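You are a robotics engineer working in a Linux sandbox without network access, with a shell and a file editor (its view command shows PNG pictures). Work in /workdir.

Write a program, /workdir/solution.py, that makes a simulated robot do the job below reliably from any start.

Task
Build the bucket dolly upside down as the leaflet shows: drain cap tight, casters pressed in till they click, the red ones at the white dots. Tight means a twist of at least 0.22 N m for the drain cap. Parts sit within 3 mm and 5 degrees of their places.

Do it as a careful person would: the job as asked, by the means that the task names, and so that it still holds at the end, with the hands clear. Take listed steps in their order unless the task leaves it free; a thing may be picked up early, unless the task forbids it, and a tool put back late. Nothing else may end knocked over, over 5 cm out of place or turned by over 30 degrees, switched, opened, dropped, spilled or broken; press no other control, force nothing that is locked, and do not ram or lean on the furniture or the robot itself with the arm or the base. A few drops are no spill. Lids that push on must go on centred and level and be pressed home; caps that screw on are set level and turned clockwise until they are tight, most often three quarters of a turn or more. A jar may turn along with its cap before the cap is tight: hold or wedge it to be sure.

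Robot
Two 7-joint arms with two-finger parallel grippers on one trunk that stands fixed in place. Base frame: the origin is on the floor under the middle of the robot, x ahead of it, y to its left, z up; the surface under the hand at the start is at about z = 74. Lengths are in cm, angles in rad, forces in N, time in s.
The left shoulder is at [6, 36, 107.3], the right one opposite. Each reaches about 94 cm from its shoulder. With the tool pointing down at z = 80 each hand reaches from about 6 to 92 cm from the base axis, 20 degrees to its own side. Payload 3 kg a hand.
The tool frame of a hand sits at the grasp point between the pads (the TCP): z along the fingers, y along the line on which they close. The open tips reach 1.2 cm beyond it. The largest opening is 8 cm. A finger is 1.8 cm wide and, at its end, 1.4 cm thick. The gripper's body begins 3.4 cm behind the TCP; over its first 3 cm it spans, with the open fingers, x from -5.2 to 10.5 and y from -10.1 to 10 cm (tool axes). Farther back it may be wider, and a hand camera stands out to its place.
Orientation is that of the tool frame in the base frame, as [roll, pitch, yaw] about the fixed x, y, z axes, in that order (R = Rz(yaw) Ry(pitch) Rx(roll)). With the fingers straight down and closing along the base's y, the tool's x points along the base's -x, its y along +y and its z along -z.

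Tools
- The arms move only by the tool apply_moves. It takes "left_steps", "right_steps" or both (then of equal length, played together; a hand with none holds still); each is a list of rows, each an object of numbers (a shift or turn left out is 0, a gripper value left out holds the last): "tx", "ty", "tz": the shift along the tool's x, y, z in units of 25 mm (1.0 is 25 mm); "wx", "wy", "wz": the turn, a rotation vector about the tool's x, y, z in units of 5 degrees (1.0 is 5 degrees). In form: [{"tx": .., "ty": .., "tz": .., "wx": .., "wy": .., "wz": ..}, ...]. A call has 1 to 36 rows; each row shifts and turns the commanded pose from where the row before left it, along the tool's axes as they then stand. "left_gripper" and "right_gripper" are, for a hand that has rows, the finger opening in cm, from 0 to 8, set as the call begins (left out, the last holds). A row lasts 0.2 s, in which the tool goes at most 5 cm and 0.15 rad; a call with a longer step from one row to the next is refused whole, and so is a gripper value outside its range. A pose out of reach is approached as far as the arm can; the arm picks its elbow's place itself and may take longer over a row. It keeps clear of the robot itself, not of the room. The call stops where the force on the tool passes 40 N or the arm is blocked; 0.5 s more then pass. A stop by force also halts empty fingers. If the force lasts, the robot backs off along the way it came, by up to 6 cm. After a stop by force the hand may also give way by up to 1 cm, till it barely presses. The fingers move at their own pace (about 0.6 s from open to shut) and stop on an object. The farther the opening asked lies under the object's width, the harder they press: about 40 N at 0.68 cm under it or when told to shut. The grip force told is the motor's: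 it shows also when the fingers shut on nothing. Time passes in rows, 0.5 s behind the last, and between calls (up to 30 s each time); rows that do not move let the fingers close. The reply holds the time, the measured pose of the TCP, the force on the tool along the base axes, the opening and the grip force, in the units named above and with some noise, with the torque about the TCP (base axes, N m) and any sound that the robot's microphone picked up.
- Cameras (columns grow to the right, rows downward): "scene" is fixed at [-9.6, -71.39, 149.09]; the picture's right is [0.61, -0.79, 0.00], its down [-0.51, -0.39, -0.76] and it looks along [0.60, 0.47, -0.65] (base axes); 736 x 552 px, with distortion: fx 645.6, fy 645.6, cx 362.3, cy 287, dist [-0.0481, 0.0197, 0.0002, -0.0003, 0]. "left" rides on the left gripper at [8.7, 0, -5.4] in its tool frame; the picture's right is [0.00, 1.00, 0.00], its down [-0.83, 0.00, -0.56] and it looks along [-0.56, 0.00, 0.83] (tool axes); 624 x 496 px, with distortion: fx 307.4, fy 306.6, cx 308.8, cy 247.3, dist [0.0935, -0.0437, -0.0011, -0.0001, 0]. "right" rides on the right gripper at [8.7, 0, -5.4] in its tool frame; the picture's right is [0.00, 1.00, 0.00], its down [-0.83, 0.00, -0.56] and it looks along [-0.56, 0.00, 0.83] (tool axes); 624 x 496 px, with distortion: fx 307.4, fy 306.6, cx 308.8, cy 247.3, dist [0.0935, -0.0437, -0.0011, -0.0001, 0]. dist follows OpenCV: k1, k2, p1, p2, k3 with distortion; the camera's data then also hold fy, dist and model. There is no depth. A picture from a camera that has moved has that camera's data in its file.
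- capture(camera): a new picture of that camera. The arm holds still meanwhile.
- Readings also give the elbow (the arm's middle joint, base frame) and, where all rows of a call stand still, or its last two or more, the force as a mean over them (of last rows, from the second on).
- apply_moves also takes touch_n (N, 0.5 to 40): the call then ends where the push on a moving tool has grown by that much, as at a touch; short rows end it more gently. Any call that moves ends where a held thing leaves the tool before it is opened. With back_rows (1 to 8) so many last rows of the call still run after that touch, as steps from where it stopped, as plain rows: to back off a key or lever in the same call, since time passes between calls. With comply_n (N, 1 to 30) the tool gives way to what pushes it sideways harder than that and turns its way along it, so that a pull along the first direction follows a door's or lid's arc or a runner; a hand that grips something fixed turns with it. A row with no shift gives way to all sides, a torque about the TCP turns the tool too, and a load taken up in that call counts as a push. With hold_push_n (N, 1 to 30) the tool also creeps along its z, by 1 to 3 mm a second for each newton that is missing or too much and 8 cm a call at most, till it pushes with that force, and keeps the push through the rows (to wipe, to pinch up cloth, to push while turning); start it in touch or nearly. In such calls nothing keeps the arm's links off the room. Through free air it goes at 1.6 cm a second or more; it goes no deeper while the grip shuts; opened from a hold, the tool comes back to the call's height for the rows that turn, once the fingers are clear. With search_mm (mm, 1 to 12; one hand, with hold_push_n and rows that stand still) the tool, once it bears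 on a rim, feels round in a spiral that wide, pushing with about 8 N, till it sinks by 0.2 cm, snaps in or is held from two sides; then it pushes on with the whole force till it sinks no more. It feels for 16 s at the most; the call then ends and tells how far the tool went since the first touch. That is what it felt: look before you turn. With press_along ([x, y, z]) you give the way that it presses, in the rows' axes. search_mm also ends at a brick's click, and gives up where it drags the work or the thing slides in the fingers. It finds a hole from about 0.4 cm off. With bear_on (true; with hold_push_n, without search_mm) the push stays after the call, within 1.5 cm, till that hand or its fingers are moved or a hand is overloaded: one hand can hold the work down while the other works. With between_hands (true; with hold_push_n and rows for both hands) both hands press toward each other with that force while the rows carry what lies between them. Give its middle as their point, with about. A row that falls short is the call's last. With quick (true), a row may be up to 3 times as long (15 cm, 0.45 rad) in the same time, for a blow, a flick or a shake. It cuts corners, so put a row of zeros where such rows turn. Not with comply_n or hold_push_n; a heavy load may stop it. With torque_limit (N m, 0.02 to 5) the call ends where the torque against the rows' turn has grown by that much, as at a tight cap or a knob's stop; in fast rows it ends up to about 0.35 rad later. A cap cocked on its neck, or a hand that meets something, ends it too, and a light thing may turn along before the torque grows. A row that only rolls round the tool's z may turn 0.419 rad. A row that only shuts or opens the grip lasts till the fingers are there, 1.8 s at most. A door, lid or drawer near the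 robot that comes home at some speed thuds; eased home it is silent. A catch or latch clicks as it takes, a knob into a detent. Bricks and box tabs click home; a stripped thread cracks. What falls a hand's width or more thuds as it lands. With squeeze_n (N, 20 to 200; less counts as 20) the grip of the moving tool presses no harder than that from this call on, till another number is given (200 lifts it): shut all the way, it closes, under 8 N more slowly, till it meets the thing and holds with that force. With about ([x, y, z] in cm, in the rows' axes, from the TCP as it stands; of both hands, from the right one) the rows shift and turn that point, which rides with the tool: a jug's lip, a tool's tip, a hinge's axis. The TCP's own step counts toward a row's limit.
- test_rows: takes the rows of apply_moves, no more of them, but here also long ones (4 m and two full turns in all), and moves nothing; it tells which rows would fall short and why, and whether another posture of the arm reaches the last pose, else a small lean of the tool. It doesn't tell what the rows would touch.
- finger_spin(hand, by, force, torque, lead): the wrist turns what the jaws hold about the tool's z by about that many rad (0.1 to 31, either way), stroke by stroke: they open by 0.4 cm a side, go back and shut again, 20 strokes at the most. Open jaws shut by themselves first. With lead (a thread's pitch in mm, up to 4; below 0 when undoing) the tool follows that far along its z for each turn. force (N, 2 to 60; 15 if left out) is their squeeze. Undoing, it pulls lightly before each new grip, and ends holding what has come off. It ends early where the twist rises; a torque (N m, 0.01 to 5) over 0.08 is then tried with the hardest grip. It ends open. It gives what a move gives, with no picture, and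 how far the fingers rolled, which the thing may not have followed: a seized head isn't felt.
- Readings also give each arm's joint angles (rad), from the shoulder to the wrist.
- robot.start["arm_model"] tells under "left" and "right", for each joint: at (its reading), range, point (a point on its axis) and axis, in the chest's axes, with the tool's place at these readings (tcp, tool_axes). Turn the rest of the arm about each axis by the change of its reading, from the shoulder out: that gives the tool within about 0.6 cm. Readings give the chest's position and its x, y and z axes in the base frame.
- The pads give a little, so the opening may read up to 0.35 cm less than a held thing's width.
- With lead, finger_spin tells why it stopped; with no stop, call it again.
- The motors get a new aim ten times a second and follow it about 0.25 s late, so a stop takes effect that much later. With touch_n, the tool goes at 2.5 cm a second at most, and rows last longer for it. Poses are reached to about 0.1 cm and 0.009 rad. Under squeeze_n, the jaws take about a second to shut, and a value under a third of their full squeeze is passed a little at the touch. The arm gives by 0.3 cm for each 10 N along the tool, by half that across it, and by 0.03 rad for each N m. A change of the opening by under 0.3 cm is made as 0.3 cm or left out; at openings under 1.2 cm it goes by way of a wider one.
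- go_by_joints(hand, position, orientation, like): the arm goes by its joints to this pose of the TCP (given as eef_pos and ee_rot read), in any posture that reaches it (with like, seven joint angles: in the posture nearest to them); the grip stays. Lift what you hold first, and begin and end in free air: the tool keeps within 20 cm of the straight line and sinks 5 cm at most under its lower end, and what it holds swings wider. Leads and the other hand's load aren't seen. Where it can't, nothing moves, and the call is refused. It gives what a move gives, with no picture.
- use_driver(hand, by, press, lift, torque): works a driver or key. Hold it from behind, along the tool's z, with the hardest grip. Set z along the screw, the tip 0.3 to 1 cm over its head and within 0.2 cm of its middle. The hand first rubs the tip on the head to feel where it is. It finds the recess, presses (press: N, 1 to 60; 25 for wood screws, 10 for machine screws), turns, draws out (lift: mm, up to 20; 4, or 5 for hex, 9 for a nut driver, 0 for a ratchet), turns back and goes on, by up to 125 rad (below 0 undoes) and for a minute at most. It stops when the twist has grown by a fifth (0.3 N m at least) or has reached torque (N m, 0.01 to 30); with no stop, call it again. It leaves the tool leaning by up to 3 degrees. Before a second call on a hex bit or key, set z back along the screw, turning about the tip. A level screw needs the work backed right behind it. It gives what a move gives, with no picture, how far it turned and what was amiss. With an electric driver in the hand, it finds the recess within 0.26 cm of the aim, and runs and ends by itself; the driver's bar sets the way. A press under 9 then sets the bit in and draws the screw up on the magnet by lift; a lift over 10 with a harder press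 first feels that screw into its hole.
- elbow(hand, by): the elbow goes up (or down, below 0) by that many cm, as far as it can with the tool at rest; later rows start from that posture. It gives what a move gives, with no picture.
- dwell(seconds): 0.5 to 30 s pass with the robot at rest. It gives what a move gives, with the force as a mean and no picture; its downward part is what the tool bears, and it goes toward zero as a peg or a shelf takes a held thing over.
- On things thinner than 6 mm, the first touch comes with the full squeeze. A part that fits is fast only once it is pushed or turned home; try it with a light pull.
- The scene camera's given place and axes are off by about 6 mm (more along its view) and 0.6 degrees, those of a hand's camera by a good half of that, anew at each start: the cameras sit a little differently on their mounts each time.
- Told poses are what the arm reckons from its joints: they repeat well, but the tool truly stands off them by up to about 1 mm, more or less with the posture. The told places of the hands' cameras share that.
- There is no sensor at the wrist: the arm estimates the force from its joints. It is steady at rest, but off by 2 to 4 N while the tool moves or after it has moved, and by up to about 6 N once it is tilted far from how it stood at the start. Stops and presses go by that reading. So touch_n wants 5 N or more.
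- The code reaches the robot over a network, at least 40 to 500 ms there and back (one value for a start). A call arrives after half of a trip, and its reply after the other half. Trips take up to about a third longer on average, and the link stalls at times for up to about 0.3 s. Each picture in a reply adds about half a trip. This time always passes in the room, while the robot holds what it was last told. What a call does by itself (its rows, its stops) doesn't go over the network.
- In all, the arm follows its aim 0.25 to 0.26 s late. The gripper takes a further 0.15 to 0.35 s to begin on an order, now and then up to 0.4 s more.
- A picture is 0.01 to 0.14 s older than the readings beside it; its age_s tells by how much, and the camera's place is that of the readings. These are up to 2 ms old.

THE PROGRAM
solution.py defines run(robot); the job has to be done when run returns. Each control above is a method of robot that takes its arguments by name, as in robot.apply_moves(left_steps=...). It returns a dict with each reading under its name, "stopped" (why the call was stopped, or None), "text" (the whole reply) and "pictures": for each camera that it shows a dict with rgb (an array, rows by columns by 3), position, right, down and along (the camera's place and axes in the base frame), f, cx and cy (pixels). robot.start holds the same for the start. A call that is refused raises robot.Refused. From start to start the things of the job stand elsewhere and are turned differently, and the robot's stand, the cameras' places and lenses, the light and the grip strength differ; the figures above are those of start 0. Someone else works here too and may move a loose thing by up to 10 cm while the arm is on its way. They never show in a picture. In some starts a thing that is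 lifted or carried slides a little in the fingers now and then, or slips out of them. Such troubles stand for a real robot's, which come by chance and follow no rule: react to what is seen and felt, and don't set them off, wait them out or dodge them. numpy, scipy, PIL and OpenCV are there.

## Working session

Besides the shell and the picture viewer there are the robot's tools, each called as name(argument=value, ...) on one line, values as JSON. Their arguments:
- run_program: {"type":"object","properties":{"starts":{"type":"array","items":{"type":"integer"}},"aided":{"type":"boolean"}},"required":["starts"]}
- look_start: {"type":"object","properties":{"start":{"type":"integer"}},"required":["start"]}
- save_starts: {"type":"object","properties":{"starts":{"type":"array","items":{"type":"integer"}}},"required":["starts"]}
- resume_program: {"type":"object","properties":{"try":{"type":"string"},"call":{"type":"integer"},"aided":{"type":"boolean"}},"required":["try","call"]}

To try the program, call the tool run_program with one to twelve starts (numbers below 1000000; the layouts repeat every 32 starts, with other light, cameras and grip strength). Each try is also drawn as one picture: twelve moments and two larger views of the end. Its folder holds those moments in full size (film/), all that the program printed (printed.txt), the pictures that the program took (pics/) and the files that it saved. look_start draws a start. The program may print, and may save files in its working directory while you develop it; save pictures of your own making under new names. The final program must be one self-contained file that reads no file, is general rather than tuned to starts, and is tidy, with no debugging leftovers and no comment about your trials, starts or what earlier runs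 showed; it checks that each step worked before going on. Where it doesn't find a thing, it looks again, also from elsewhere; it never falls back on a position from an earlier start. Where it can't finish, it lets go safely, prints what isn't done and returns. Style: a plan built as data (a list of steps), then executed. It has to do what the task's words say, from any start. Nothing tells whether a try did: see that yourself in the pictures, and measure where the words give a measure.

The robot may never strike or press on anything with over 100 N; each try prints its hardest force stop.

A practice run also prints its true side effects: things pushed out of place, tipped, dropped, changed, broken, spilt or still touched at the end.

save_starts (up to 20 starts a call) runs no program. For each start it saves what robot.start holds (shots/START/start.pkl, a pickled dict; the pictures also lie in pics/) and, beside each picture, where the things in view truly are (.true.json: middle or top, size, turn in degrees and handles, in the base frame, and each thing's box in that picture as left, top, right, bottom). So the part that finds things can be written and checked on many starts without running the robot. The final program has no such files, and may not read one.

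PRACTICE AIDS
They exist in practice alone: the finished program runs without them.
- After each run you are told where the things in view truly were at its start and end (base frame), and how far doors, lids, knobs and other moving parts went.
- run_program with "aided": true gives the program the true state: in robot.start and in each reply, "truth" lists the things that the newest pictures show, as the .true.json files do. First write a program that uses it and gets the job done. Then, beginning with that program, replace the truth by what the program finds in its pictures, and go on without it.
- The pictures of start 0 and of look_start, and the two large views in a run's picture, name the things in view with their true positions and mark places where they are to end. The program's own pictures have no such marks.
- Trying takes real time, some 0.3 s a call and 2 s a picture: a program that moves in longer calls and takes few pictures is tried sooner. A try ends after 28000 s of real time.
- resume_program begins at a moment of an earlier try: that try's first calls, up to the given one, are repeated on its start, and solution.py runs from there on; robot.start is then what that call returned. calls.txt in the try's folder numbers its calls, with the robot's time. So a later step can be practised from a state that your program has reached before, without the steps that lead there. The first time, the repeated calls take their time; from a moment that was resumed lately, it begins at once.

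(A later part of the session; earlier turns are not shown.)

```bash
cd /workdir && cat src/h_skills.py
```

```text
# ------------------------------------------------------------------ taking and setting down

ENTRY = 3.4  # a thing comes in this far over its berth
SQUEEZES = {K_STRAINER: 25}
# A thing that comes down to this height over its seat has found its way in.
ENTERED = {K_STRAINER: 0.9, K_SLEEVE: 1.1, K_CAP: 1.2, K_GASKET: 2.8, K_BUMPER: 2.42, K_RED: 1.0, K_GREY: 1.0}
EMPTY = 0.25  # fingers that shut further than this hold nothing
HOPS = np.vstack([0 * Z, 0.16 * around(6), 0.33 * around(7)])
SLID, SWUNG = (0.8, 1e-3, 0.8, 1e-4, 1e-4, 1e-4), (0.3, 1e-3, 0.3, 1e-4, 0.25, 1e-4)  # spreads of a load, in the tool's axes


def marks(thing):
    """A few points of a thing, by which to judge a view of it."""
    return thing.points[::len(thing.points) // 24]


def way_out(tool):
    """The steepest direction along the pads' faces."""
    return unit(Z - tool[2, 1] * tool[:3, 1])


def feel(arm, goal, step, force=7, slack=0.3):
    """Creeps to a pose. A touch ends that if it comes within the slack of the pose, or twice at one place."""
    for _ in range(3):
        before = arm.tool
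        if not arm.move(goal, step=step, touch_n=force) or arm.miss(before) < 0.3 or arm.miss(goal) < slack:
            return


def sighted(cell, move):
    """Looks at a thing from over its grasp; tells whether it lies as the move takes it to."""
    arm, thing = move.arm, move.thing
    views = cell.peer(arm, thing.T @ move.grasp, marks(thing), thing, move.wide, 1 + (thing.kind in CASTERS or thing.T[2, 2] < 0.99))
    if thing.berth:
        cell.refit(cell.base, views)
    before = thing.T
    return cell.locate(thing, views) and displacement(thing.kind, before, thing.T) < 0.4


def take(cell, move):
    arm, thing = move.arm, move.thing
    tool = thing.T @ move.grasp
    depth = Relief([thing], cell.table).lift(tool, TIPS, 1.6, move.wide) + 0.5
    entry = shifted(tool, way_out(tool) * np.clip(depth, 1.5, 4.5))
    cell.travel(arm, entry, move.wide)
    arm.settle(entry, 0.1)
    feel(arm, tool, 0.3, 8)
    if arm.miss(tool) > 0.35:
        arm.failures.append((tool, 3))
        raise Mishap(f"the fingers met something on their way to a {thing.kind.name}")
    arm.settle(tool, 0.12)
    off = (inverse(arm.tool) @ tool)[:3, 3]
    arm.grip(0, SQUEEZES.get(thing.kind, 200))
    if not (-0.45 if move.exact else -0.4 * move.width) < arm.opening - move.width < 0.3:
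        arm.failures.append((tool, 1.5))
        arm.grip(move.wide)
        raise Mishap(f"the grasp of a {thing.kind.name} failed")
    cell.things.remove(thing)
    arm.load, arm.inside = thing, shifted(inverse(move.grasp), off * (thing.kind not in RINGS, 0, 1))


def lift(arm):
    """Draws the load gently out of its place."""
    way = arm.held[:3, 2] if arm.held[2, 2] > 0.95 else Z
    arm.load.berth = None
    stopped = arm.move(shifted(arm.tool, 3 * way), step=0.4, touch_n=20)
    if stopped:
        raise Mishap(f"a {arm.load.kind.name} did not come away: {stopped}")


def regard_load(arm, views, in_doubt):
    """Notes where a large load has slid or swung between the fingers; a small one finds its way by touch."""
    kind = arm.load.kind
    spreads, least_gain, least_shift = ((SLID, SWUNG), 0.06, 0.3) if in_doubt else ((SLID,), 0.2, 0.7)
    for spread in () if kind in ROUND else spreads:
        T = refine(kind, arm.held, views, spread, axes=arm.tool[:3, :3]).T
        gain = support(kind.model, T, views, blur=2) - support(kind.model, arm.held, views, blur=2)
        if gain > least_gain and displacement(kind, T, arm.held) > least_shift:
            arm.inside = inverse(arm.tool) @ T


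def aim(cell, move, in_doubt):
    """Looks at the berth and the load from over the berth; gives the tool's pose with the load in place."""
    arm, berth = move.arm, move.berth
    wanted = move.goal @ inverse(move.grasp)
    if berth.host:
        views = cell.peer(arm, plumbed(berth.T @ wanted @ inverse(arm.inside)), berth.T[:3, 3] + 3 * Z + 1.7 * around(12))
        regard_load(arm, views, in_doubt)
        cell.refit(berth.host, views)
    return berth.T @ wanted @ inverse(arm.inside)


def lower(arm, goal, entered):
    """Lowers the load till it is under a height; while it stands on a rim, it hops a little to each side."""
    for hop in HOPS:
        if hop.any():
            top = raised(arm.tool, 0.6)
            arm.move(top, shifted(goal, hop + (top - goal)[2, 3] * Z), step=0.3)
        feel(arm, shifted(goal, hop), 0.15, slack=entered - goal[2, 3])
        if arm.opening < EMPTY:
            raise Mishap(f"a {arm.load.kind.name} slipped out of the fingers")
        if arm.tool[2, 3] < entered:
            return True
    return False


def enter(cell, move):
    """Carries the load to its berth and lowers it till it stands there."""
    arm, kind, berth = move.arm, move.thing.kind, move.berth
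    beyond, slack = (0.15, ENTERED[kind]) if berth.host else (0.6, 2.0)
    lift(arm)
    for in_doubt in (False, True):
        goal = aim(cell, move, in_doubt)
        cell.travel(arm, raised(goal, ENTRY))
        arm.settle(raised(goal, ENTRY))
        if lower(arm, raised(goal, -beyond), (berth.T @ move.goal if kind in RINGS else goal)[2, 3] + slack):
            return
        arm.move(raised(arm.tool, 2), step=0.5)
    arm.failures.append((goal, 3))
    raise Mishap(f"a {kind.name} does not go into its place")


def ease(arm):
    """Takes the push off the tool."""
    for _ in range(4):
        if arm.force[2] < 4:
            break
        arm.move(raised(arm.tool, 0.04 * arm.force[2]), step=0.3)


def let_go(cell, arm, opening):
    thing, thing.T = arm.load, arm.held
    cell.things.append(thing)
    arm.load = None
    arm.grip(opening)
    arm.move(shifted(arm.tool, 3.5 * way_out(arm.tool)), step=0.8)


def set_down(cell, move):
    """Takes the load to a rest on the way."""
    enter(cell, move)
    ease(move.arm)
    let_go(cell, move.arm, move.wide)
    thing = move.thing
    thing.T = despun(thing.kind, move.berth.T, thing.T)
    cell.locate(thing, cell.peer(move.arm, move.berth.T @ move.goal, marks(thing), thing))


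def make_safe(cell):
    """Empties the hands: a load goes onto the nearest free place, and one that is gone is noted as lost."""
    if any(arm.load for arm in cell.arms):
        cell.call("dwell", seconds=1.5)
    for arm in cell.arms:
        if arm.load and arm.opening < EMPTY:
            arm.load.T, arm.load.berth = arm.held, None
            cell.lost.append(arm.load)
            arm.load = None
        elif arm.load and arm.load.berth:
            ease(arm)
            let_go(cell, arm, arm.opening + 1.3)
        elif arm.load:
            put_away(cell, arm)


def put_away(cell, arm):
    relief, opening = Relief(cell.things, cell.table), arm.opening
    reach = apply(pose(R=arm.tool[:3, :3]) @ arm.inside, arm.load.kind.model.points)
    drop = max(-reach[:, 2].min(), relief.lift(pose(R=arm.tool[:3, :3]), TIPS, 0.2, opening + 1.3) - cell.table + 0.2)
    tools = np.array([pose(spot + drop * Z, R @ arm.tool[:3, :3]) for spot in cell.free_spots(relief, np.zeros(3), 0) for R in spins(8)])
    widths = np.full(len(tools), opening)
    costs = stance_costs(arm, tools, widths, widths + 1.3, relief, 3.0) + 0.03 * np.linalg.norm((tools - arm.tool)[:, :3, 3], axis=1)
    goal = tools[costs.argmin()]
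    try:
        cell.travel(arm, raised(goal, ENTRY))
    except Mishap:
        goal = raised(arm.tool, goal[2, 3] - arm.tool[2, 3])
    feel(arm, raised(goal, -1), 0.2)
    let_go(cell, arm, opening + 1.3)


# ------------------------------------------------------------------ mounting

def seated(cell, arm, thing, seat):
    """Looks whether a thing that was let go lies level in its seat, and notes it there."""
    kind = thing.kind
    thing.berth = Berth(inverse(cell.base.T) @ stood(thing.T, seat.T[:3, 3]), cell.base)
    thing.T = thing.berth.T
    views = cell.peer(arm, plumbed(raised(arm.tool, -3)), marks(thing), thing)
    cell.refit(cell.base, views)
    others = screens(cell.others(thing), thing.middle)
    found = rated(kind, fit(kind.model, thing.T, views, (0.025, 0.025, 0.03, 1e-4, 1e-4, 0.1), (5, 3, 2), others), views, others)
    return found.rating > CONFIRMED and np.linalg.norm((found.T - thing.T)[:3, 3]) < 0.2


def tamp(cell, arm, thing, opening):
    """Presses a thing into its seat with the fingertips, turned another way each time; tells whether they felt it there."""
    top = thing.points[:, 2].max() + 1.15
    tools = np.array([pose(np.r_[thing.T[:2, 3], top], R @ DOWN) for R in spins(24)])
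    widths = np.full(len(tools), opening)
    costs = stance_costs(arm, raised(tools, 0.15), widths, widths, Relief(cell.others(thing), cell.table), 3.0)
    for _ in range(3):
        goal = tools[np.argmin(costs + 0.2 * np.linalg.norm(tools[:, :3, :3] - arm.tool[:3, :3], axis=(1, 2)))]
        cell.travel(arm, raised(goal, ENTRY + 0.5), opening)
        arm.settle(raised(goal, ENTRY + 0.5))
        feel(arm, raised(goal, -0.5), 0.15, 22, 0.7)
        height = arm.tool[2, 3] - top
        arm.move(raised(arm.tool, ENTRY), step=0.8)
        if height < 0.2:
            return height > -0.35
        costs = costs + 6 * (tools[:, :3, 1] @ goal[:3, 1]) ** 4
    return False


def drop_in(cell, move, tamping):
    """Mounts a thing that only has to lie in or around its seat."""
    arm, thing = move.arm, move.thing
    enter(cell, move)
    arm.move(raised(arm.tool, 0.1))
    let_go(cell, arm, move.wide)
    if seated(cell, arm, thing, move.berth) or tamp(cell, arm, thing, tamping) or seated(cell, arm, thing, move.berth):
        return True
    thing.berth = None
    cell.lose(thing)
    return False


TIGHT = 0.22  # N m


def free_turn(arm, way):
    """How far the wrist can roll the tool about its z, this way round, in rad."""
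    angles = np.arange(1, 60) * 0.1
    strains = arm.strain(np.array([arm.tool @ pose(R=R) for R in turn(way * angles[:, None] * Z)]))
    return 0.1 * np.argmax(np.r_[strains, np.inf] > arm.strain(arm.tool) + 1)


def run_down(arm):
    """One stroke clockwise; tells whether a rising torque ended it."""
    rows = [{"wz": 1.0}] * min(36, int(np.degrees(free_turn(arm, 1) - 0.5) / 5))
    return bool(arm.play(rows, hold_push_n=20, torque_limit=0.35))


def tighten(arm):
    """Turns on in small steps under a firm push; tells whether the twist came up to well over what is asked."""
    for _ in range(4):
        if arm.force[2] < 21:
            arm.move(raised(arm.tool, -0.04 * (25 - arm.force[2])), step=0.3)
    torques = [arm.torque]
    while len(torques) < 8 and torques[-1] - min(torques) < TIGHT + 0.26:
        arm.play([{"wz": 0.3}, {}])
        torques.append(arm.torque)
    arm.play([{"wz": -0.2}, {}])
    return max(torques[-2:]) - arm.torque > TIGHT + 0.11


def regrip(arm, opening):
    """Takes the cap anew, with the wrist wound back."""
    ease(arm)
    here = arm.tool
    arm.grip(opening)
    back = min(free_turn(arm, -1), 3.7)
    arm.play([{"wz": -np.degrees(back) / 5 / 10}] * 10 + [{}] * 2)
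    arm.settle(pose(here[:3, 3], here[:3, :3] @ turn(-back * Z)), 0.1)
    arm.grip(0)


def screw_on(cell, move):
    """Sets the cap on and turns it till it is tight; the push on it keeps the base from turning along."""
    arm, thing = move.arm, move.thing
    if not thing.berth:
        enter(cell, move)
    thing.berth = Berth(inverse(cell.base.T) @ arm.held, cell.base)
    tight = False
    for _ in range(12):
        if free_turn(arm, 1) < 2.0:
            regrip(arm, move.wide)
        tight = run_down(arm) and tighten(arm)
        if tight:
            break
    ease(arm)
    let_go(cell, arm, move.wide)
    return seated(cell, arm, thing, move.berth) and tight


def press_in(cell, move):
    """Sets a caster in, turns it as the leaflet shows and presses it till it clicks."""
    arm, thing, seat, clicks = move.arm, move.thing, move.berth, cell.clicks
    if not thing.berth:
        enter(cell, move)
        thing.berth = Berth(inverse(cell.base.T) @ stood(arm.held, seat.T[:3, 3] + 0.25 * Z), cell.base)
        if not move.straight or angle_between(arm.held[:3, 0], seat.T[:3, 0]) > 0.2:
            ease(arm)
            let_go(cell, arm, move.wide)
            return False
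    else:
        foot = np.r_[seat.T[:2, 3], arm.held[2, 3] + 0.15]
        way = arm.sweep(arm.tool, pose(foot, seat.T[:3, :3]) @ inverse(arm.inside))
        arm.move(*(shifted(T, foot - (T @ arm.inside)[:3, 3]) for T in way), step=1.0, touch_n=15)
        feel(arm, seat.T @ inverse(arm.inside), 0.1)
    for step in (0.05,) * 9 + (0.25,):
        if cell.clicks > clicks or arm.move(raised(arm.tool, -5 * step), step=step):
            break
    ease(arm)
    let_go(cell, arm, move.wide)
    if cell.clicks == clicks:
        arm.failures.append((thing.T @ move.grasp, np.inf))
        raise Mishap(f"a {thing.kind.name} did not click")
    thing.berth = seat
    return True


# ------------------------------------------------------------------ the job

@dataclass
class Step:
    task: str
    kind: Kind
    seat: np.ndarray  # in the base's frame
    mount: object  # given the cell and a move whose thing is in the hand, it tells whether that is home


TRAILING = turn(-np.pi / 2 * Z)  # the way the leaflet shows the casters turned
PLAN = [
    Step("strainer into the drain", K_STRAINER, pose(3.95 * Z), partial(drop_in, tamping=0)),
    Step("gasket over the drain", K_GASKET, pose(PLATE * Z), partial(drop_in, tamping=3.5)),
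    Step("drain cap screwed tight", K_CAP, pose(4.25 * Z), screw_on),
    *(Step(f"bumper over socket {k + 1}", K_BUMPER, pose(SOCKETS[k] + PLATE * Z), partial(drop_in, tamping=3.8)) for k in range(5)),
    *(Step(f"sleeve into socket {k + 1}", K_SLEEVE, pose(SOCKETS[k] + 3.95 * Z), partial(drop_in, tamping=0)) for k in range(5)),
    *(Step(f"red caster into socket {k + 1}", K_RED, pose(SOCKETS[k] + 4.55 * Z, TRAILING), press_in) for k in BRAKED),
    *(Step(f"grey caster into socket {k + 1}", K_GREY, pose(SOCKETS[k] + 4.55 * Z, TRAILING), press_in)
      for k in range(5) if k not in BRAKED),
]
TRIES = 18  # moves and mishaps that one step may take


def get_bearings(cell):
    """Finds the base, tunes the cameras on it and finds everything else."""
    views = cell.survey()
    cell.things, cell.base = [], cell.find_floor(K_BASE, views)
    if not cell.base:
        raise Mishap("the base is not to be seen")
    cell.things = [thing for thing in (cell.base, cell.find_leaflet(views)) if thing]
    for arm in cell.arms:
        for distance in (30, 22):
            views += cell.circle(cell.base.T[:3, 3] + PLATE * Z, distance, 3, cell.base, [arm], 9)
        own = [view for view in views if view.hand == arm.side and view.shows(cell.base.points).mean() > 0.4]
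        poses = [refine(K_BASE, cell.base.T, [view], (0.5, 0.5, 0.01, 1e-4, 1e-4, 0.02)).T for view in own]
        cell.base.T, arm.correction = calibrate(BASE, poses, own, arm.correction)
        for view in views:
            if view.hand == arm.side:
                view.correct(arm.correction)
        if min(support(BASE, cell.base.T, [view]) for view in own) < CONFIRMED:
            raise Mishap("the base did not stay where it was")
        arm.offset = arm.offset @ finger_offset(own)
    cell.things = [thing for thing in (cell.base, cell.find_leaflet(views)) if thing]
    for kind in (K_CASTER_RACK, K_SLEEVE_RACK):
        cell.things += filter(None, [cell.find_floor(kind, views[:8])])
    if len(cell.things) < 4:
        raise Mishap("a rack or the leaflet is not to be seen")
    for kind in STOCK:
        cell.take_stock(kind, views[:8] + views[8::3], False)
    cell.seek()
    cell.note_span()
    return True


def choose(cell, kind, seat):
    """The next move toward getting a thing of this kind into a seat."""
    things = [thing for thing in cell.loose if thing.kind is kind]
    for thing in things:
        if thing.berth and np.linalg.norm((thing.T - seat.T)[:2, 3]) < 1:
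            move = Planner(cell, thing).direct(seat, straight=kind not in RINGS)
            if move.cost == np.inf:
                raise Mishap(f"there is no way to take the {kind.name} in its seat")
            return move
    planners = [Planner(cell, thing) for thing in things]
    move = min((planner.direct(seat) for planner in planners), key=lambda move: move.cost)
    if move.cost > HANDLING * (1 + (kind in CASTERS)):
        move = min((planner.roundabout(seat) for planner in planners), key=lambda move: move.cost)
    if move.cost < np.inf:
        return move
    places = np.array([seat.T[:3, 3]] + [thing.middle for thing in things])
    for other in sorted(cell.loose, key=lambda other: np.linalg.norm(places - other.middle, axis=1).min()):
        if np.linalg.norm(places - other.middle, axis=1).min() < 14:
            move = Planner(cell, other).roundabout(next_seat(cell, other.kind), 10)
            if move.cost < np.inf:
                return move
    raise Mishap(f"there is no way to take a {kind.name}")


def next_seat(cell, kind):
    done = sum(thing.home and thing.kind is kind for thing in cell.things)
    return Berth([step.seat for step in PLAN if step.kind is kind][done], cell.base)


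def lay_out(cell):
    """Moves a thing that the mounted parts would shut in to a free place; tells whether there is none such."""
    if cell.lost:
        cell.seek()
    foreseen = [Thing(step.kind, cell.base.T @ step.seat) for step in PLAN]
    for thing in cell.loose:
        earlier = foreseen[:max(i for i, step in enumerate(PLAN) if step.kind is thing.kind)]
        now = Planner(cell, thing)
        later = Planner(cell, thing, [other for other in earlier if other.kind is not thing.kind or thing.kind is K_GREY])
        if later.take.min() > now.take.min() + HANDLING:
            move = now.roundabout(next_seat(cell, thing.kind), 6)
            if move.cost < np.inf:
                if sighted(cell, move):
                    take(cell, move)
                    set_down(cell, move)
                return False
    return True


def carry_out(cell, step):
    """Makes one move toward the end of a step; tells whether that is reached."""
    if cell.lost or not any(thing.kind is step.kind for thing in cell.loose):
        cell.seek()
    if not any(thing.kind is step.kind for thing in cell.loose):
        raise Mishap(f"no {step.kind.name} is to be seen")
    seat = Berth(step.seat, cell.base)
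    move = choose(cell, step.kind, seat)
    if not sighted(cell, move):
        return False
    take(cell, move)
    if move.berth is not seat:
        set_down(cell, move)
        return False
    move.thing.home = step.mount(cell, move)
    return move.thing.home


def persist(cell, tries, action, *arguments):
    """Repeats an action, with empty hands each time, till it tells of success; tells whether it did."""
    for _ in range(tries):
        try:
            make_safe(cell)
            if action(cell, *arguments):
                return True
        except Mishap as mishap:
            print(f"Mishap: {mishap}.")
    return False


def withdraw(cell):
    for arm in cell.arms:
        cell.park(arm)
    return True


def run(robot):
    cell, undone = Cell(robot), list(PLAN)
    if persist(cell, 3, get_bearings):
        persist(cell, TRIES, lay_out)
        while undone and persist(cell, TRIES, carry_out, undone[0]):
            undone.pop(0)
    persist(cell, 3, withdraw)
    print("Not done: " + "; ".join(step.task for step in undone) if undone else "The dolly is built.")
```

```bash
cd /workdir && cat src/c_vision.py | sed -n 1,260p
```

```text
# ------------------------------------------------------------------ pictures

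# For each material the ramps (0, 1, 1, 0) of its log brightness, red over green and green over blue,
# all against the table's.
ANY, GREY = (-9, -8, 8, 9), (-0.14, -0.07, 0.07, 0.14)
STUFFS = {
    "green": (ANY, (-9, -8, -0.4, -0.2), ANY),
    "wood": (ANY, (0.1, 0.18, 0.36, 0.46), (0.12, 0.24, 0.6, 0.8)),
    "red": (ANY, (0.4, 0.7, 8, 9), (-0.6, -0.4, 0.15, 0.3)),
    "orange": (ANY, (0.33, 0.48, 8, 9), (0.12, 0.3, 8, 9)),
    "yellow": (ANY, (-0.05, 0.05, 0.35, 0.5), (0.6, 0.85, 8, 9)),
    "black": ((-9, -8, -0.95, -0.5), (-0.3, -0.1, 0.15, 0.5), (-0.3, -0.15, 0.1, 0.25)),
    "white": ((-0.25, 0.2, 8, 9), GREY, GREY),
    "steel": ((-2, -1.2, -0.3, 0.1), GREY, GREY),
    "tyre": ((-1.2, -0.8, -0.1, 0.15), (-0.14, -0.07, 0.04, 0.12), (-0.2, -0.12, -0.04, -0.005)),
    "paper": ((-0.4, -0.1, 8, 9), (-0.01, 0.015, 0.07, 0.12), (-0.01, 0.02, 0.1, 0.16)),
}


class View:
    """A hand camera's picture, undistorted, with its edge maps and the fingers masked."""

    def __init__(self, picture, hand, tool, opening, correction, table, neutral=None):
        self.hand, self.tool = hand, tool
        self.told = pose(picture["position"], Rotation.from_matrix(
            np.stack([picture["right"], picture["down"], picture["along"]], 1)).as_matrix())
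        self.focal = np.array([picture["f"], picture.get("fy", picture["f"])], float)
        self.centre = np.array([picture["cx"], picture["cy"]], float)
        self.correct(correction)
        K = np.array([[self.focal[0], 0, self.centre[0]], [0, self.focal[1], self.centre[1]], [0, 0, 1]])
        height, width = picture["rgb"].shape[:2]
        maps = cv2.initUndistortRectifyMap(K, np.array(picture.get("dist", np.zeros(5)), float), None, K,
                                           (width, height), cv2.CV_32FC1)
        rgb = cv2.remap(np.asarray(picture["rgb"], np.float32), *maps, cv2.INTER_CUBIC, borderMode=cv2.BORDER_REPLICATE)
        self.clear = ((maps[0] > 3) & (maps[0] < width - 4) & (maps[1] > 3) & (maps[1] < height - 4)).astype(np.uint8)
        self.clear[:3] = self.clear[-3:] = self.clear[:, :3] = self.clear[:, -3:] = 0
        self.clear &= 1 - self.cover(finger_model(opening), tool, 5)
        smooth = cv2.GaussianBlur(rgb.clip(0, 255), (0, 0), 0.7)
        self.du, self.dv = (packed(cv2.Scharr(smooth, -1, *d, scale=1 / 32)) for d in ((1, 0), (0, 1)))
        self.noise = max(0.7, float(np.median(np.linalg.norm(unpacked(self.du[::3, ::3]), axis=2))))
        r, g, b = np.moveaxis(np.log(smooth + 4), 2, 0)
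        tones = np.stack([(r + g + b) / 3, r - g, g - b], -1)
        self.neutral = self.table_tone(tones, table, neutral)
        self.tones = (tones - self.neutral).astype(np.float16)
        self.grains, self.stuffs = {}, {}

    def table_tone(self, image, table, otherwise):
        """The bare table's tone, against which colours are told."""
        spots = np.stack(np.meshgrid(np.arange(42, 84.0), np.arange(-55, 45.0), [table]), -1).reshape(-1, 3)
        tones = sample(image, self.pixels(spots[self.shows(spots)]))
        tones = tones[(tones[:, 0] > 4.2) & (np.abs(tones[:, 1:]).max(1) < 0.16)]
        if otherwise is not None and len(tones) < 500:
            return otherwise
        return np.median(tones if len(tones) else image.reshape(-1, 3), 0)

    def stuff(self, name):
        """How much each pixel looks like a material, from 0 to 1."""
        if name not in self.stuffs:
            tones = self.tones.astype(np.float32)
            tones = cv2.GaussianBlur(tones, (0, 0), 1.2) if name in ("tyre", "paper") else tones
            self.stuffs[name] = packed(self.clear * np.prod(
                [np.interp(tones[..., i], ramp, (0, 1, 1, 0)) for i, ramp in enumerate(STUFFS[name])], 0))
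        return self.stuffs[name]

    def correct(self, correction):
        self.camera = self.told @ correction
        self.eye = self.camera[:3, 3]

    def local(self, points):
        return (np.asarray(points, float) - self.eye) @ self.camera[:3, :3]

    def pixels(self, points):
        p = self.local(points)
        return p[..., :2] / np.maximum(p[..., 2:], 0.5) * self.focal + self.centre

    def scale(self, point):
        """Pixels per cm at a point."""
        return self.focal[0] / max(self.local(point)[2], 0.5)

    def rays(self, pixels):
        flat = (np.asarray(pixels, float) - self.centre) / self.focal
        return unit(np.concatenate([flat, np.ones(flat.shape[:-1] + (1,))], -1) @ self.camera[:3, :3].T)

    def at_height(self, pixels, height):
        way = self.rays(pixels)
        return self.eye + way * (height - self.eye[2]) / np.minimum(way[..., 2:], -0.05)

    def cover(self, model, T, grow=0):
        """A mask of the pixels that the hulls of a model's solids take."""
        mask = np.zeros_like(self.clear)
        for solid in model.solids:
            corners = self.pixels(apply(T @ solid.frame, solid.hull())).clip(-5000, 5000)
            cv2.fillConvexPoly(mask, cv2.convexHull(np.round(corners).astype(np.int32)), 1)
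        return cv2.dilate(mask, np.ones((2 * grow + 1,) * 2, np.uint8))

    def shows(self, points, mask=None):
        return sample(self.clear if mask is None else mask, self.pixels(points), cv2.INTER_NEAREST) > 0

    def grain(self, blur):
        """The edges' directions as doubled angles, about 1 long on a sharp edge and 0 where there is none."""
        if blur not in self.grains:
            if blur:
                self.grains[blur] = packed(cv2.GaussianBlur(unpacked(self.grain(0)), (0, 0), blur) * np.hypot(1, blur / 1.2))
            else:
                du, dv = (d - 0.8 * cv2.GaussianBlur(d, (0, 0), 3) for d in map(unpacked, (self.du, self.dv)))
                uu, vv, uv = (np.einsum("ijk,ijk->ij", a, b) for a, b in ((du, du), (dv, dv), (du, dv)))
                level = uu + vv + 0.5 * cv2.GaussianBlur(uu + vv, (0, 0), 2.5) + (2.5 * self.noise) ** 2
                self.grains[0] = packed(np.stack([uu - vv, 2 * uv], -1) * (1.3 * self.clear / level)[..., None])
        return self.grains[blur]


def packed(image):
    """An image in fixed point numbers, which take half the memory."""
    return np.round(image * 200).astype(np.int16)


def unpacked(values):
    return values * np.float32(1 / 200) if values.dtype == np.int16 else values


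def sample(image, pixels, how=cv2.INTER_LINEAR):
    """An image's values at pixels of any shape, 0 outside it."""
    flat = np.asarray(pixels, np.float32).reshape(-1, 2)
    padded = np.zeros((-(-(len(flat) + 1) // 256) * 256, 2), np.float32)
    padded[:len(flat)] = flat.clip(-9999, 9999)
    values = cv2.remap(image, padded.reshape(-1, 256, 2), None, how).reshape((len(padded),) + image.shape[2:])
    return unpacked(values[:len(flat)]).reshape(np.shape(pixels)[:-1] + image.shape[2:])


# ------------------------------------------------------------------ fitting models to edges

def seen_edges(model, T, view, others=()):
    """The model's edge points that the view can show: places, pixels, normals in the picture, weights."""
    points, tangents, weights = model.outline(apply(inverse(T), view.eye))
    points, tangents = apply(T, points), tangents @ T[:3, :3].T
    keep = view.shows(points) | (model is PADS)
    for other, where in others:
        back = inverse(where)
        keep[keep] = ~other.hides(apply(back, points[keep]), apply(back, view.eye))
    points, tangents = points[keep], tangents[keep]
    pixels = view.pixels(points)
    along = view.pixels(points + 0.01 * tangents) - pixels
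    stretch = np.linalg.norm(along, axis=1) / 0.01 / view.focal[0] * view.local(points)[:, 2]
    along = unit(along)
    return points, pixels, np.stack([-along[:, 1], along[:, 0]], 1), weights[keep] * np.minimum(stretch, 1)


def edge_offsets(model, T, view, reach, others=()):
    """For each edge point: its place, the pixels to the nearest strong edge, their change per cm, a weight."""
    points, pixels, normals, weights = seen_edges(model, T, view, others)
    steps = np.arange(-reach - 1, reach + 1.01, 0.5)
    line = pixels[:, None] + steps[None, :, None] * normals[:, None]
    du, dv = sample(view.du, line), sample(view.dv, line)
    nu, nv = normals[:, 0, None, None], normals[:, 1, None, None]
    across, lengthwise = np.linalg.norm(du * nu + dv * nv, axis=2), np.linalg.norm(dv * nu - du * nv, axis=2)
    before, here, after = across[:, :-2], across[:, 1:-1], across[:, 2:]
    peaks = (here >= before) & (here > after) & (lengthwise[:, 1:-1] < 0.6 * here) & (here > 1.5 * view.noise)
    merit = peaks * np.sqrt(here) * np.exp(-0.5 * (steps[1:-1] / (0.6 * reach)) ** 2)
    pick = np.arange(len(points)), merit.argmax(1)
    offsets = steps[1:-1][pick[1]] + 0.25 * (after - before)[pick] / np.maximum((2 * here - before - after)[pick], 1e-6)
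    weights = weights * peaks[pick] * here[pick] / (here[pick] + 5 * view.noise)
    p = view.local(points)
    slope = normals * view.focal / p[:, 2:]
    slope = np.c_[slope, -np.sum(slope * p[:, :2], 1) / p[:, 2]] @ view.camera[:3, :3].T
    return points, np.where(weights > 0, offsets, 0), slope, weights


def robust(offsets, reach):
    return 1 / (1 + (offsets / max(0.6, 0.35 * reach)) ** 2) ** 2


def solve_edges(rows, offsets, weights, reach, stiffness, drift):
    """Robust least squares for a step; stiffness pulls the total (drift + step) back to zero."""
    step = np.zeros(rows.shape[1])
    for _ in range(4):
        w = 0.25 * weights * robust(offsets - rows @ step, reach)
        step = np.linalg.solve((rows.T * w) @ rows + np.diag(stiffness + 1e-3), (rows.T * w) @ offsets - stiffness * drift)
    return step


def stepped(T, step, pivot):
    R = turn(step[3:])
    return pose(pivot + R @ (T[:3, 3] - pivot) + step[:3], R @ T[:3, :3])


FREE = (3, 3, 3, 0.5, 0.5, 0.5)
LEVEL = (3, 3, 0.5, 1e-4, 1e-4, 0.5)
SEATED = (3, 3, 0.01, 1e-4, 1e-4, 0.5)


def fit(model, T, views, spread=FREE, reaches=(5, 3, 2, 1.5), others=(), axes=np.eye(3)):
    """Moves a pose till the model's edges lie on the pictures' edges.

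    The spread is how far it may be off: three shifts along the axes and three turns about them.
    """
    stiffness, drift = 1 / np.array(spread, float) ** 2, np.zeros(6)
    for reach in reaches:
        points, offsets, slopes, weights = (np.concatenate(column) for column in zip(
            *(edge_offsets(model, T, view, reach, others) for view in views)))
        pivot = apply(T, model.middle)
        rows = np.c_[slopes @ axes, np.cross(points - pivot, slopes) @ axes]
        step = solve_edges(rows, offsets, weights, reach, stiffness, drift)
        T, drift = stepped(T, np.r_[axes @ step[:3], axes @ step[3:]], pivot), drift + step
    return T


def support(model, T, views, others=(), blur=0):
    """How well the pictures' edges bear out a pose, from 0 to about 1; edges of one direction alone count little."""
    hit, whole = np.zeros((2, 2, 2))
    for view in views:
        _, pixels, normals, weights = seen_edges(model, T, view, others)
        merits = np.sum(sample(view.grain(blur), pixels) * doubled(normals), 1)
        normals = unit(np.c_[normals, np.zeros(len(normals))] @ view.camera[:2, :3].T)
        hit += (normals.T * weights * merits) @ normals
        whole += (normals.T * weights) @ normals
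    weak, strong = np.sort(np.linalg.eigvals(np.linalg.solve(whole + 5 * np.eye(2), hit)).real)
    return 0.7 * weak + 0.3 * strong


def doubled(normals):
    return np.stack([normals[..., 0] ** 2 - normals[..., 1] ** 2, 2 * normals[..., 0] * normals[..., 1]], -1)


def calibrate(model, poses, views, correction):
    """Fits a level thing's pose together with the error of the camera's mount; gives both.

    It begins from the poses at which each view by itself shows the thing.
    """
    stiffness = 1 / np.array(SEATED + (0.3, 0.3, 0.3, 0.006, 0.006, 0.006)) ** 2
    T, drift = poses[0], np.r_[np.zeros(6), correction[:3, 3], turn_vector(correction[:3, :3])]
    for reach in (20, 5, 4, 3, 2, 1.5, 1.5):
        pivot, found = apply(T, model.middle), []
        for view, own_pose in zip(views, poses):
            view.correct(correction)
            seen, offsets, slopes, weights = edge_offsets(model, own_pose, view, min(reach, 5))
            points = apply(T @ inverse(own_pose), seen)
            own = -slopes @ view.camera[:3, :3]
            found.append((np.c_[slopes, np.cross(points - pivot, slopes), own, np.cross(view.local(points), own)],
                          offsets + np.sum(slopes * (seen - points), 1), weights))
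        step = solve_edges(*(np.concatenate(column) for column in zip(*found)), reach, stiffness, drift)
        T, drift = stepped(T, step[:6], pivot), drift + step
        poses, correction = [T] * len(views), correction @ pose(step[6:9], turn(step[9:]))
    for view in views:
        view.correct(correction)
    return T, correction


def finger_offset(views):
    """Where the calibrated views, taken with open fingers, show these to be in the tool's frame."""
    shift = np.zeros(3)
    for reach in (8, 8, 5, 3, 2, 1.5):
        found = [edge_offsets(PADS, view.tool @ pose(shift), view, reach) for view in views]
        slopes = np.concatenate([edges[2] @ view.tool[:3, :3] for edges, view in zip(found, views)])
        offsets, weights = (np.concatenate([edges[i] for edges in found]) for i in (1, 3))
        shift = shift + solve_edges(slopes, offsets, weights, reach, np.full(3, 25.0), shift)
    return pose(shift)
```

```bash
cd /workdir && cat src/d_search.py
```

```text
# ------------------------------------------------------------------ finding things

AREA = ((31, 100), (-76, 66))  # the spans of x and y in which things are sought
SURE, DOUBTFUL = 0.45, 0.25  # ratings of a fit


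def sphere(count):
    z = 1 - (2 * np.arange(count) + 1) / count
    a = np.arange(count) * np.pi * (3 - 5 ** 0.5)
    return np.stack([np.sqrt(1 - z * z) * np.cos(a), np.sqrt(1 - z * z) * np.sin(a), z], 1)


def spins(count):
    return turn(np.arange(count)[:, None] * 2 * np.pi / count * Z)


def attitudes(ups, turns):
    """Orientations in which each of these directions of a thing points up, turned about the vertical."""
    return np.concatenate([spins(turns) @ aligning(unit(up), Z) for up in ups])


def lattice(area, step, height=0.0):
    return np.stack(np.meshgrid(np.arange(*area[0], step), np.arange(*area[1], step), [height], indexing="ij"), -1)[:, :, 0]


class Kind:
    """A sort of thing: its shape, the colour by which it is spotted, and how it may lie."""

    SIGHTS = sphere(160)

    def __init__(self, name, model, stuff, anchor, blob, usual, upset=None, detail=56):
        self.name, self.model, self.stuff, self.detail = name, model, stuff, detail
        self.anchor, self.blob = np.array(anchor, float), blob  # middle and radius of the coloured patch
        self.usual, self.upset = usual, usual if upset is None else upset  # orientations; those after a fall

    @cached_property
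    def sketches(self):
        """For each direction of sight, a fixed number of visible edge points and coloured points."""
        model, rows = self.model, []
        patch = np.vstack([apply(s.frame, s.surface(1.5 * model.spacing)) for s in model.solids if s.stuff == self.stuff])
        for sight in self.SIGHTS:
            eye = model.middle + sight * (25 + 2 * model.radius)
            points, tangents, weights = model.outline(eye, 1.3)
            weights = weights * np.linalg.norm(np.cross(tangents, sight), axis=1)
            picks = np.searchsorted(np.cumsum(weights) / weights.sum(), (np.arange(self.detail) + 0.5) / self.detail)
            shown = patch[~model.hides(patch, eye)]
            shown = shown if len(shown) else patch
            rows.append((points[picks], tangents[picks], shown[np.random.default_rng(0).integers(len(shown), size=16)]))
        return [np.array(column, np.float32) for column in zip(*rows)]

    @cached_property
    def skin(self):
        return self.model.surface(0.14)

    def rises(self, orientations):
        """How high the anchor lies over the floor in these orientations."""
        return (orientations[:, 2] @ (self.anchor - self.model.points).T).max(1)

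    def scores(self, R, p, views, stride):
        """Rates many poses at once (rotations, places of the anchor), so many cm apart, by edges and colour."""
        totals = np.zeros((3, len(R)))
        for view in views:
            depth = np.maximum(view.local(p)[:, 2:], 1)
            inside = np.flatnonzero((np.abs(view.pixels(p) - view.centre) < view.centre + view.focal * self.model.radius / depth).all(1))
            for i in range(0, len(inside), 4000):
                some = inside[i:i + 4000]
                pixels = 0.45 * stride * view.focal[0] / np.median(depth[some])
                totals[:, some] += self.evidence(R[some], p[some], view, min((1, 2, 4, 8), key=lambda b: abs(np.log(b / pixels))))
        return (totals[0] + 0.4 * totals[1]) / (totals[2] + 0.4)

    def evidence(self, R, p, view, blur):
        points, tangents, patches = self.sketches
        origin = p - R @ self.anchor
        sight = ((np.einsum("nij,ni->nj", R, view.eye - origin) - self.model.middle) @ self.SIGHTS.T).argmax(1)
        Rt = (R.transpose(0, 2, 1) @ view.camera[:3, :3]).astype(np.float32)
        shift = view.local(origin).astype(np.float32)[:, None]
        focal, centre = view.focal.astype(np.float32), view.centre.astype(np.float32)
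        q, t, c = points[sight] @ Rt + shift, tangents[sight] @ Rt, patches[sight] @ Rt + shift
        flat = q[..., :2] / np.maximum(q[..., 2:], 1)
        du, dv = t[..., 0] - flat[..., 0] * t[..., 2], t[..., 1] - flat[..., 1] * t[..., 2]
        pixels = flat * focal + centre
        grain = sample(view.grain(blur), pixels)
        edges = (grain[..., 0] * (dv * dv - du * du) - 2 * grain[..., 1] * du * dv) / (du * du + dv * dv + 1e-6)
        colour = sample(view.stuff(self.stuff), c[..., :2] / np.maximum(c[..., 2:], 1) * focal + centre)
        return edges.mean(1), colour.mean(1), sample(view.clear, pixels[:, ::4], cv2.INTER_NEAREST).mean(1)

    def colour(self, T, views):
        shares = []
        for view in views:
            sight = np.argmax(self.SIGHTS @ (apply(inverse(T), view.eye) - self.model.middle))
            points = apply(T, self.sketches[2][sight])
            shares += list(sample(view.stuff(self.stuff), view.pixels(points[view.shows(points)])))
        return float(np.mean(shares)) if shares else 0.0


@dataclass(eq=False)
class Thing:
    kind: Kind
    T: np.ndarray
    rating: float = 1.0
    berth: object = None  # its place in the base, once it is set in
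    home: bool = False  # mounted for good

    @property
    def middle(self):
        return apply(self.T, self.kind.model.middle)

    @property
    def solid(self):
        return self.kind.model, self.T

    @property
    def points(self):
        return apply(self.T, self.kind.model.points)

    def distance(self, points):
        return self.kind.model.distance(apply(inverse(self.T), points))

    def clashes(self, other):
        """Whether the two cannot both be where they are taken to be."""
        apart = self.middle - other.middle
        if np.linalg.norm(apart) > self.kind.model.radius + other.kind.model.radius:
            return False
        if other.kind in FLOORS:
            return np.mean(other.distance(self.points) < 0.1) > 0.7
        return np.hypot(apart[0], apart[1]) < 1.6 or np.mean(other.distance(self.points) < 0.1) > 0.3


def best_views(views, point, count):
    """The views that show a point largest, with its surroundings in the clear."""
    ring = np.vstack([point, point + 2.0 * around(8)])
    merits = [view.shows(ring).mean() ** 3 * view.scale(point) * unit(view.eye - point)[2] for view in views]
    return [views[i] for i in np.argsort(merits)[::-1][:count] if merits[i] > 0.15 * max(merits)]


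def screens(things, point):
    """The solids that may hide something at a point."""
    return [thing.solid for thing in things if np.linalg.norm(thing.middle - point) < thing.kind.model.radius + 9]


def rated(kind, T, views, others=()):
    return Thing(kind, T, support(kind.model, T, views, others) * (0.4 + 0.6 * min(1.0, kind.colour(T, views) / 0.5)))


def peaks(scores, apart, count):
    found = np.argwhere((scores == ndimage.maximum_filter(scores, int(apart) | 1)) & (scores > 0.02))
    return sorted(map(tuple, found), key=lambda ij: -scores[ij])[:count]


def colour_spots(kind, views, heights, known, count, area=AREA):
    """Places where the views agree on a patch of the kind's colour that no known thing explains."""
    step, layers = 0.5, []
    grid = lattice(area, step)
    free = [view.clear & (1 - sum((view.cover(*thing.solid) for thing in known if thing.kind not in FLOORS),
                                  0 * view.clear).clip(0, 1)) for view in views]
    for height in heights:
        votes, seen = np.zeros((2,) + grid.shape[:2], np.float32)
        for view, mask in zip(views, free):
            pixels = view.pixels(grid + height * Z)
            weight = sample(mask, pixels, cv2.INTER_NEAREST) * np.maximum(unit(view.eye - grid - height * Z)[..., 2], 0) ** 2
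            votes += weight * sample(view.stuff(kind.stuff), pixels)
            seen += weight
        inner, outer = (cv2.GaussianBlur(votes, (0, 0), k * kind.blob / step)
                        / (cv2.GaussianBlur(seen, (0, 0), k * kind.blob / step) + 0.3) for k in (0.55, 1.5))
        layers.append(inner - 0.9 * outer)
    levels = np.argmax(layers, 0)
    return [grid[ij] + heights[levels[ij]] * Z for ij in peaks(np.max(layers, 0), 1.6 * kind.blob / step, count)]


def shape_spots(kind, views, orientations, floors, count, area, step):
    """The best scoring poses on a lattice; floors gives the heights under its points."""
    grid = lattice(area, step)
    p = grid.reshape(-1, 3)
    p = p + floors(p)[:, None] * Z
    rises = kind.rises(orientations)
    scores = np.array([kind.scores(np.tile(R, (len(p), 1, 1)), p + rise * Z, views, step).reshape(grid.shape[:2])
                       for R, rise in zip(orientations, rises)])
    best, p = scores.argmax(0), p.reshape(grid.shape)
    return [pose(p[ij] + rises[best[ij]] * Z - orientations[best[ij]] @ kind.anchor, orientations[best[ij]])
            for ij in peaks(scores.max(0), 5, count)]


def climb(kind, R, p, views, stride, spread, keeps, others=(), axes=np.eye(3)):
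    """Narrows many rough poses down to the best fitting one."""
    rng = np.random.default_rng(0)
    lever = 1.8 / kind.model.radius * np.ones(3)
    scores = kind.scores(R, p, views, stride)
    for keep in keeps:
        best = np.argsort(-scores)[:keep]
        stride = max(0.6 * stride, 0.06)
        noise = rng.normal(size=(len(best), 40, 6)) * (np.arange(40) > 0)[:, None]
        noise = (noise * np.minimum(0.7 * stride * np.r_[1, 1, 1, lever], 0.4 * np.array(spread))).reshape(-1, 6)
        R = turn(noise[:, 3:] @ axes.T) @ np.repeat(R[best], 40, 0)
        p = np.repeat(p[best], 40, 0) + noise[:, :3] @ axes.T
        scores = kind.scores(R, p, views, stride).reshape(-1, 40)
        best = scores.argmax(1) + 40 * np.arange(len(scores))
        R, p, scores = R[best], p[best], scores.ravel()[best]
    tried = []
    for i in np.argsort(-scores):
        if len(tried) < 3 and all(np.linalg.norm(R[i] - R[j]) + 0.5 * np.linalg.norm(p[i] - p[j]) > 0.25 for j in tried):
            tried.append(i)
    fitted = [fit(kind.model, pose(p[i] - R[i] @ kind.anchor, R[i]), views, spread, (4, 3, 2, 1.5), others, axes) for i in tried]
    return max((rated(kind, T, views, others) for T in fitted), key=lambda thing: thing.rating)


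def search(kind, spot, views, floors, orientations, others=()):
    """The best fitting pose of a kind with its anchor near a spot, resting on one of the floors."""
    span = 0.6 * kind.blob + 0.3
    steps = np.linspace(-span, span, int(np.clip(np.sqrt(20000 / len(orientations)), 5, 15)))
    offsets = np.stack(np.meshgrid(steps, steps, floors), -1).reshape(-1, 3) + spot * (1, 1, 0)
    p = (offsets[None] + kind.rises(orientations)[:, None, None] * Z).reshape(-1, 3)
    spread = FREE if np.ptp(orientations[:, 2, 2]) > 0.01 else LEVEL
    keeps = (160, 80, 30, 12) if len(orientations) > 100 else (26, 13, 5, 3)
    return climb(kind, np.repeat(orientations, len(offsets), 0), p, views, steps[1] - steps[0], spread, keeps, others)


def refine(kind, T, views, spread, others=(), axes=np.eye(3)):
    """The best fitting pose within about the spread of a given one."""
    steps = np.random.default_rng(0).normal(size=(1200, 6)) * spread
    stride = max(0.15, 0.4 * max(spread[:3]))
    far = climb(kind, turn(steps[:, 3:] @ axes.T) @ T[:3, :3], apply(T, kind.anchor) + steps[:, :3] @ axes.T, views,
                stride, spread, (24, 12, 6, 4), others, axes)
    near = rated(kind, fit(kind.model, T, views, spread, (6, 4, 3, 2, 1.5), others, axes), views, others)
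    return far if far.rating > near.rating + 0.02 else near


def floor_heights(points, known, table):
    """The height of the rack, the base or else the table under each point."""
    heights = np.full(len(points), table)
    for thing in known:
        if thing.kind in FLOORS:
            top = apply(thing.T, thing.kind.anchor)[2]
            heights[thing.distance(points * (1, 1, 0) + (top - 0.5) * Z) < 0] = top
    return heights


def holes(kind, known):
    """The poses in which the racks take a thing of this kind."""
    return [rack.T @ pose(hole) for rack in known for hole in HOLES.get((rack.kind, kind), ())]


def rested(thing, views, known, table):
    """A fitted thing, set down in the hole or on the floor that it is nearly on, and level where it nearly is."""
    kind, T = thing.kind, thing.T
    others = screens([other for other in known if other is not thing], thing.middle)
    for hole in holes(kind, known):
        if T[2, 2] > 0.95 and np.linalg.norm((hole - T)[:3, 3]) < 1.3:
            found = rated(kind, fit(kind.model, stood(T, hole[:3, 3]), views, STANDING, (6, 4, 3, 2, 1.5), others), views, others)
            if found.rating > thing.rating - 0.12:
                return found
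    if kind in RINGS and T[2, 2] < -0.1:
        T = T @ pose(2 * kind.model.middle[2] * Z, turn(np.pi * X))
    up = T[:3, 1 if kind in CASTERS else 2]
    level = abs(up[2]) > 0.98
    if level:
        T = stepped(T, np.r_[0, 0, 0, turn_vector(aligning(up, np.sign(up[2]) * Z))], apply(T, kind.model.middle))
    points = apply(T, kind.model.points)
    gap = min(points[:, 2].min() - floor_heights(points[::9], known, table), key=abs)
    if abs(gap) > 0.8:
        return thing
    ray = sum(unit(view.eye - thing.middle) for view in views)
    T = fit(kind.model, shifted(T, -gap * ray / ray[2]), views, SEATED if level else (1, 1, 0.05, 0.05, 0.05, 0.3), (4, 3, 2, 1.5), others)
    found = rated(kind, T, views, others)
    return found if level and abs(gap) < 0.4 or found.rating > thing.rating - (0.06 if gap > -0.3 else 0.15) else thing


def fits_at(kind, spot, views, known, table, orientations):
    """The ways in which a thing may lie with its anchor near a spot; a caster looks much like its mirror image."""
    others = screens(known, spot)
    floors = np.unique(floor_heights(spot + np.vstack([0 * Z, 2.5 * around(6)]), known, table))
    found = [search(kind, spot, views, floors, orientations, others)]
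    if kind in CASTERS and found[0].rating > DOUBTFUL:
        found.append(refine(kind, found[0].T @ MIRRORED, views, NEARBY, others))
    return [rested(thing, views, known, table) for thing in found]


def fit_in_hole(kind, hole, views, known):
    R = spins(60 if kind.anchor[0] else 1)
    return climb(kind, R, hole[:3, 3] + R @ kind.anchor, views, 0.35, STANDING, (8, 4, 3), screens(known, hole[:3, 3] + kind.anchor * Z))


def candidates(kind, views, known, table, wanted, upset, area):
    """Fits of a kind, wherever there is a sign of one."""
    orientations = kind.upset if upset else kind.usual
    for hole in holes(kind, known):
        chosen = best_views(views, apply(hole, kind.anchor * Z), 3)
        if chosen:
            yield fit_in_hole(kind, hole, chosen, known)
    if kind.blob < 2:
        spots = [apply(T, kind.anchor) for T in shape_spots(
            kind, views, orientations, lambda p: floor_heights(p, known, table), 3 * wanted + 12, area, 0.5 if upset else 0.35)]
    else:
        heights = table + np.array((1.5, 4, 6.5) if kind.anchor[2] > 5 else (kind.anchor[2], kind.anchor[2] + 3))
        spots = colour_spots(kind, views, heights, known, 2 * wanted + (12 if kind is K_GREY else 3), area)
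    for spot in spots:
        chosen = best_views(views, spot, 3)
        if chosen:
            yield from fits_at(kind, spot, chosen, known, table, orientations)


def find_all(kind, views, known, table, wanted, upset=False, area=AREA):
    """Up to so many things of a kind that are not among the known ones, the surest first."""
    kept = []
    for thing in sorted(candidates(kind, views, known, table, wanted, upset, area), key=lambda t: -t.rating):
        if thing.rating > DOUBTFUL and not any(thing.clashes(other) for other in known + kept):
            kept.append(thing)
    return kept[:wanted]


STANDING = (0.15, 0.15, 0.02, 1e-4, 1e-4, 0.3)  # the spread of a thing in a hole
NEARBY = (0.4, 0.4, 0.4, 0.12, 0.12, 0.2)
MIRRORED = pose(WHEEL, turn(np.pi * unit(0.28 * X + Z))) @ pose(-WHEEL)  # keeps a caster's wheel and fork about in place
UPRIGHT = np.eye(3)[None]
TOPPLED = np.concatenate([attitudes([Z, -Z], 1), attitudes([X + 0.12 * Z], 24)])
CASTER_UPS = unit([Y, -Y, X - 0.13 * Z, -X - 0.18 * Z, -X + 0.62 * Z])
TUMBLED = np.concatenate([attitudes([Z, *CASTER_UPS], 36), attitudes(sphere(60), 18)])
TIPPED = np.concatenate([UPRIGHT, attitudes([X + 4 * Z, X + 1.8 * Z, X + Z, X], 16)])

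K_BASE = Kind("base", BASE, "green", PLATE * Z, 12, spins(180)[:36])
K_CASTER_RACK = Kind("caster rack", CASTER_RACK, "wood", 2.8 * Z, 9, spins(72)[:36])
K_SLEEVE_RACK = Kind("sleeve rack", SLEEVE_RACK, "wood", 2.0 * Z, 8, spins(72)[:36])
K_LEAFLET = Kind("leaflet", LEAFLET, "paper", LEAFLET.middle, 14, turn(np.linspace(-0.45, 0.45, 23)[:, None] * Z), detail=120)
K_STRAINER = Kind("strainer", STRAINER, "steel", 2.0 * Z, 1.2, UPRIGHT, TOPPLED)
K_GASKET = Kind("gasket", GASKET, "orange", 0.4 * Z, 2.6, UPRIGHT, TIPPED)
K_CAP = Kind("drain cap", CAP, "yellow", 2.2 * Z, 2.2, spins(36)[:18], attitudes([Z, -Z, X, Y, X + Y, X - Y, X - Z], 24))
K_BUMPER = Kind("bumper", BUMPER, "black", 0.9 * Z, 3.2, UPRIGHT, TIPPED)
K_SLEEVE = Kind("sleeve", SLEEVE, "white", 2.7 * Z, 1.2, UPRIGHT, TOPPLED)
K_RED = Kind("red caster", RED_CASTER, "red", WHEEL, 2.3, TUMBLED[TUMBLED[:, 2, 2] > -0.6], TUMBLED)
K_GREY = Kind("grey caster", GREY_CASTER, "tyre", WHEEL, 2.3, K_RED.usual, TUMBLED)

FLOORS = (K_BASE, K_CASTER_RACK, K_SLEEVE_RACK)
CASTERS, RINGS = (K_RED, K_GREY), (K_GASKET, K_BUMPER)
ROUND = RINGS + (K_STRAINER, K_SLEEVE)
HOLES = {(K_CASTER_RACK, K_RED): CASTER_HOLES, (K_CASTER_RACK, K_GREY): CASTER_HOLES, (K_SLEEVE_RACK, K_SLEEVE): SLEEVE_HOLES}
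```

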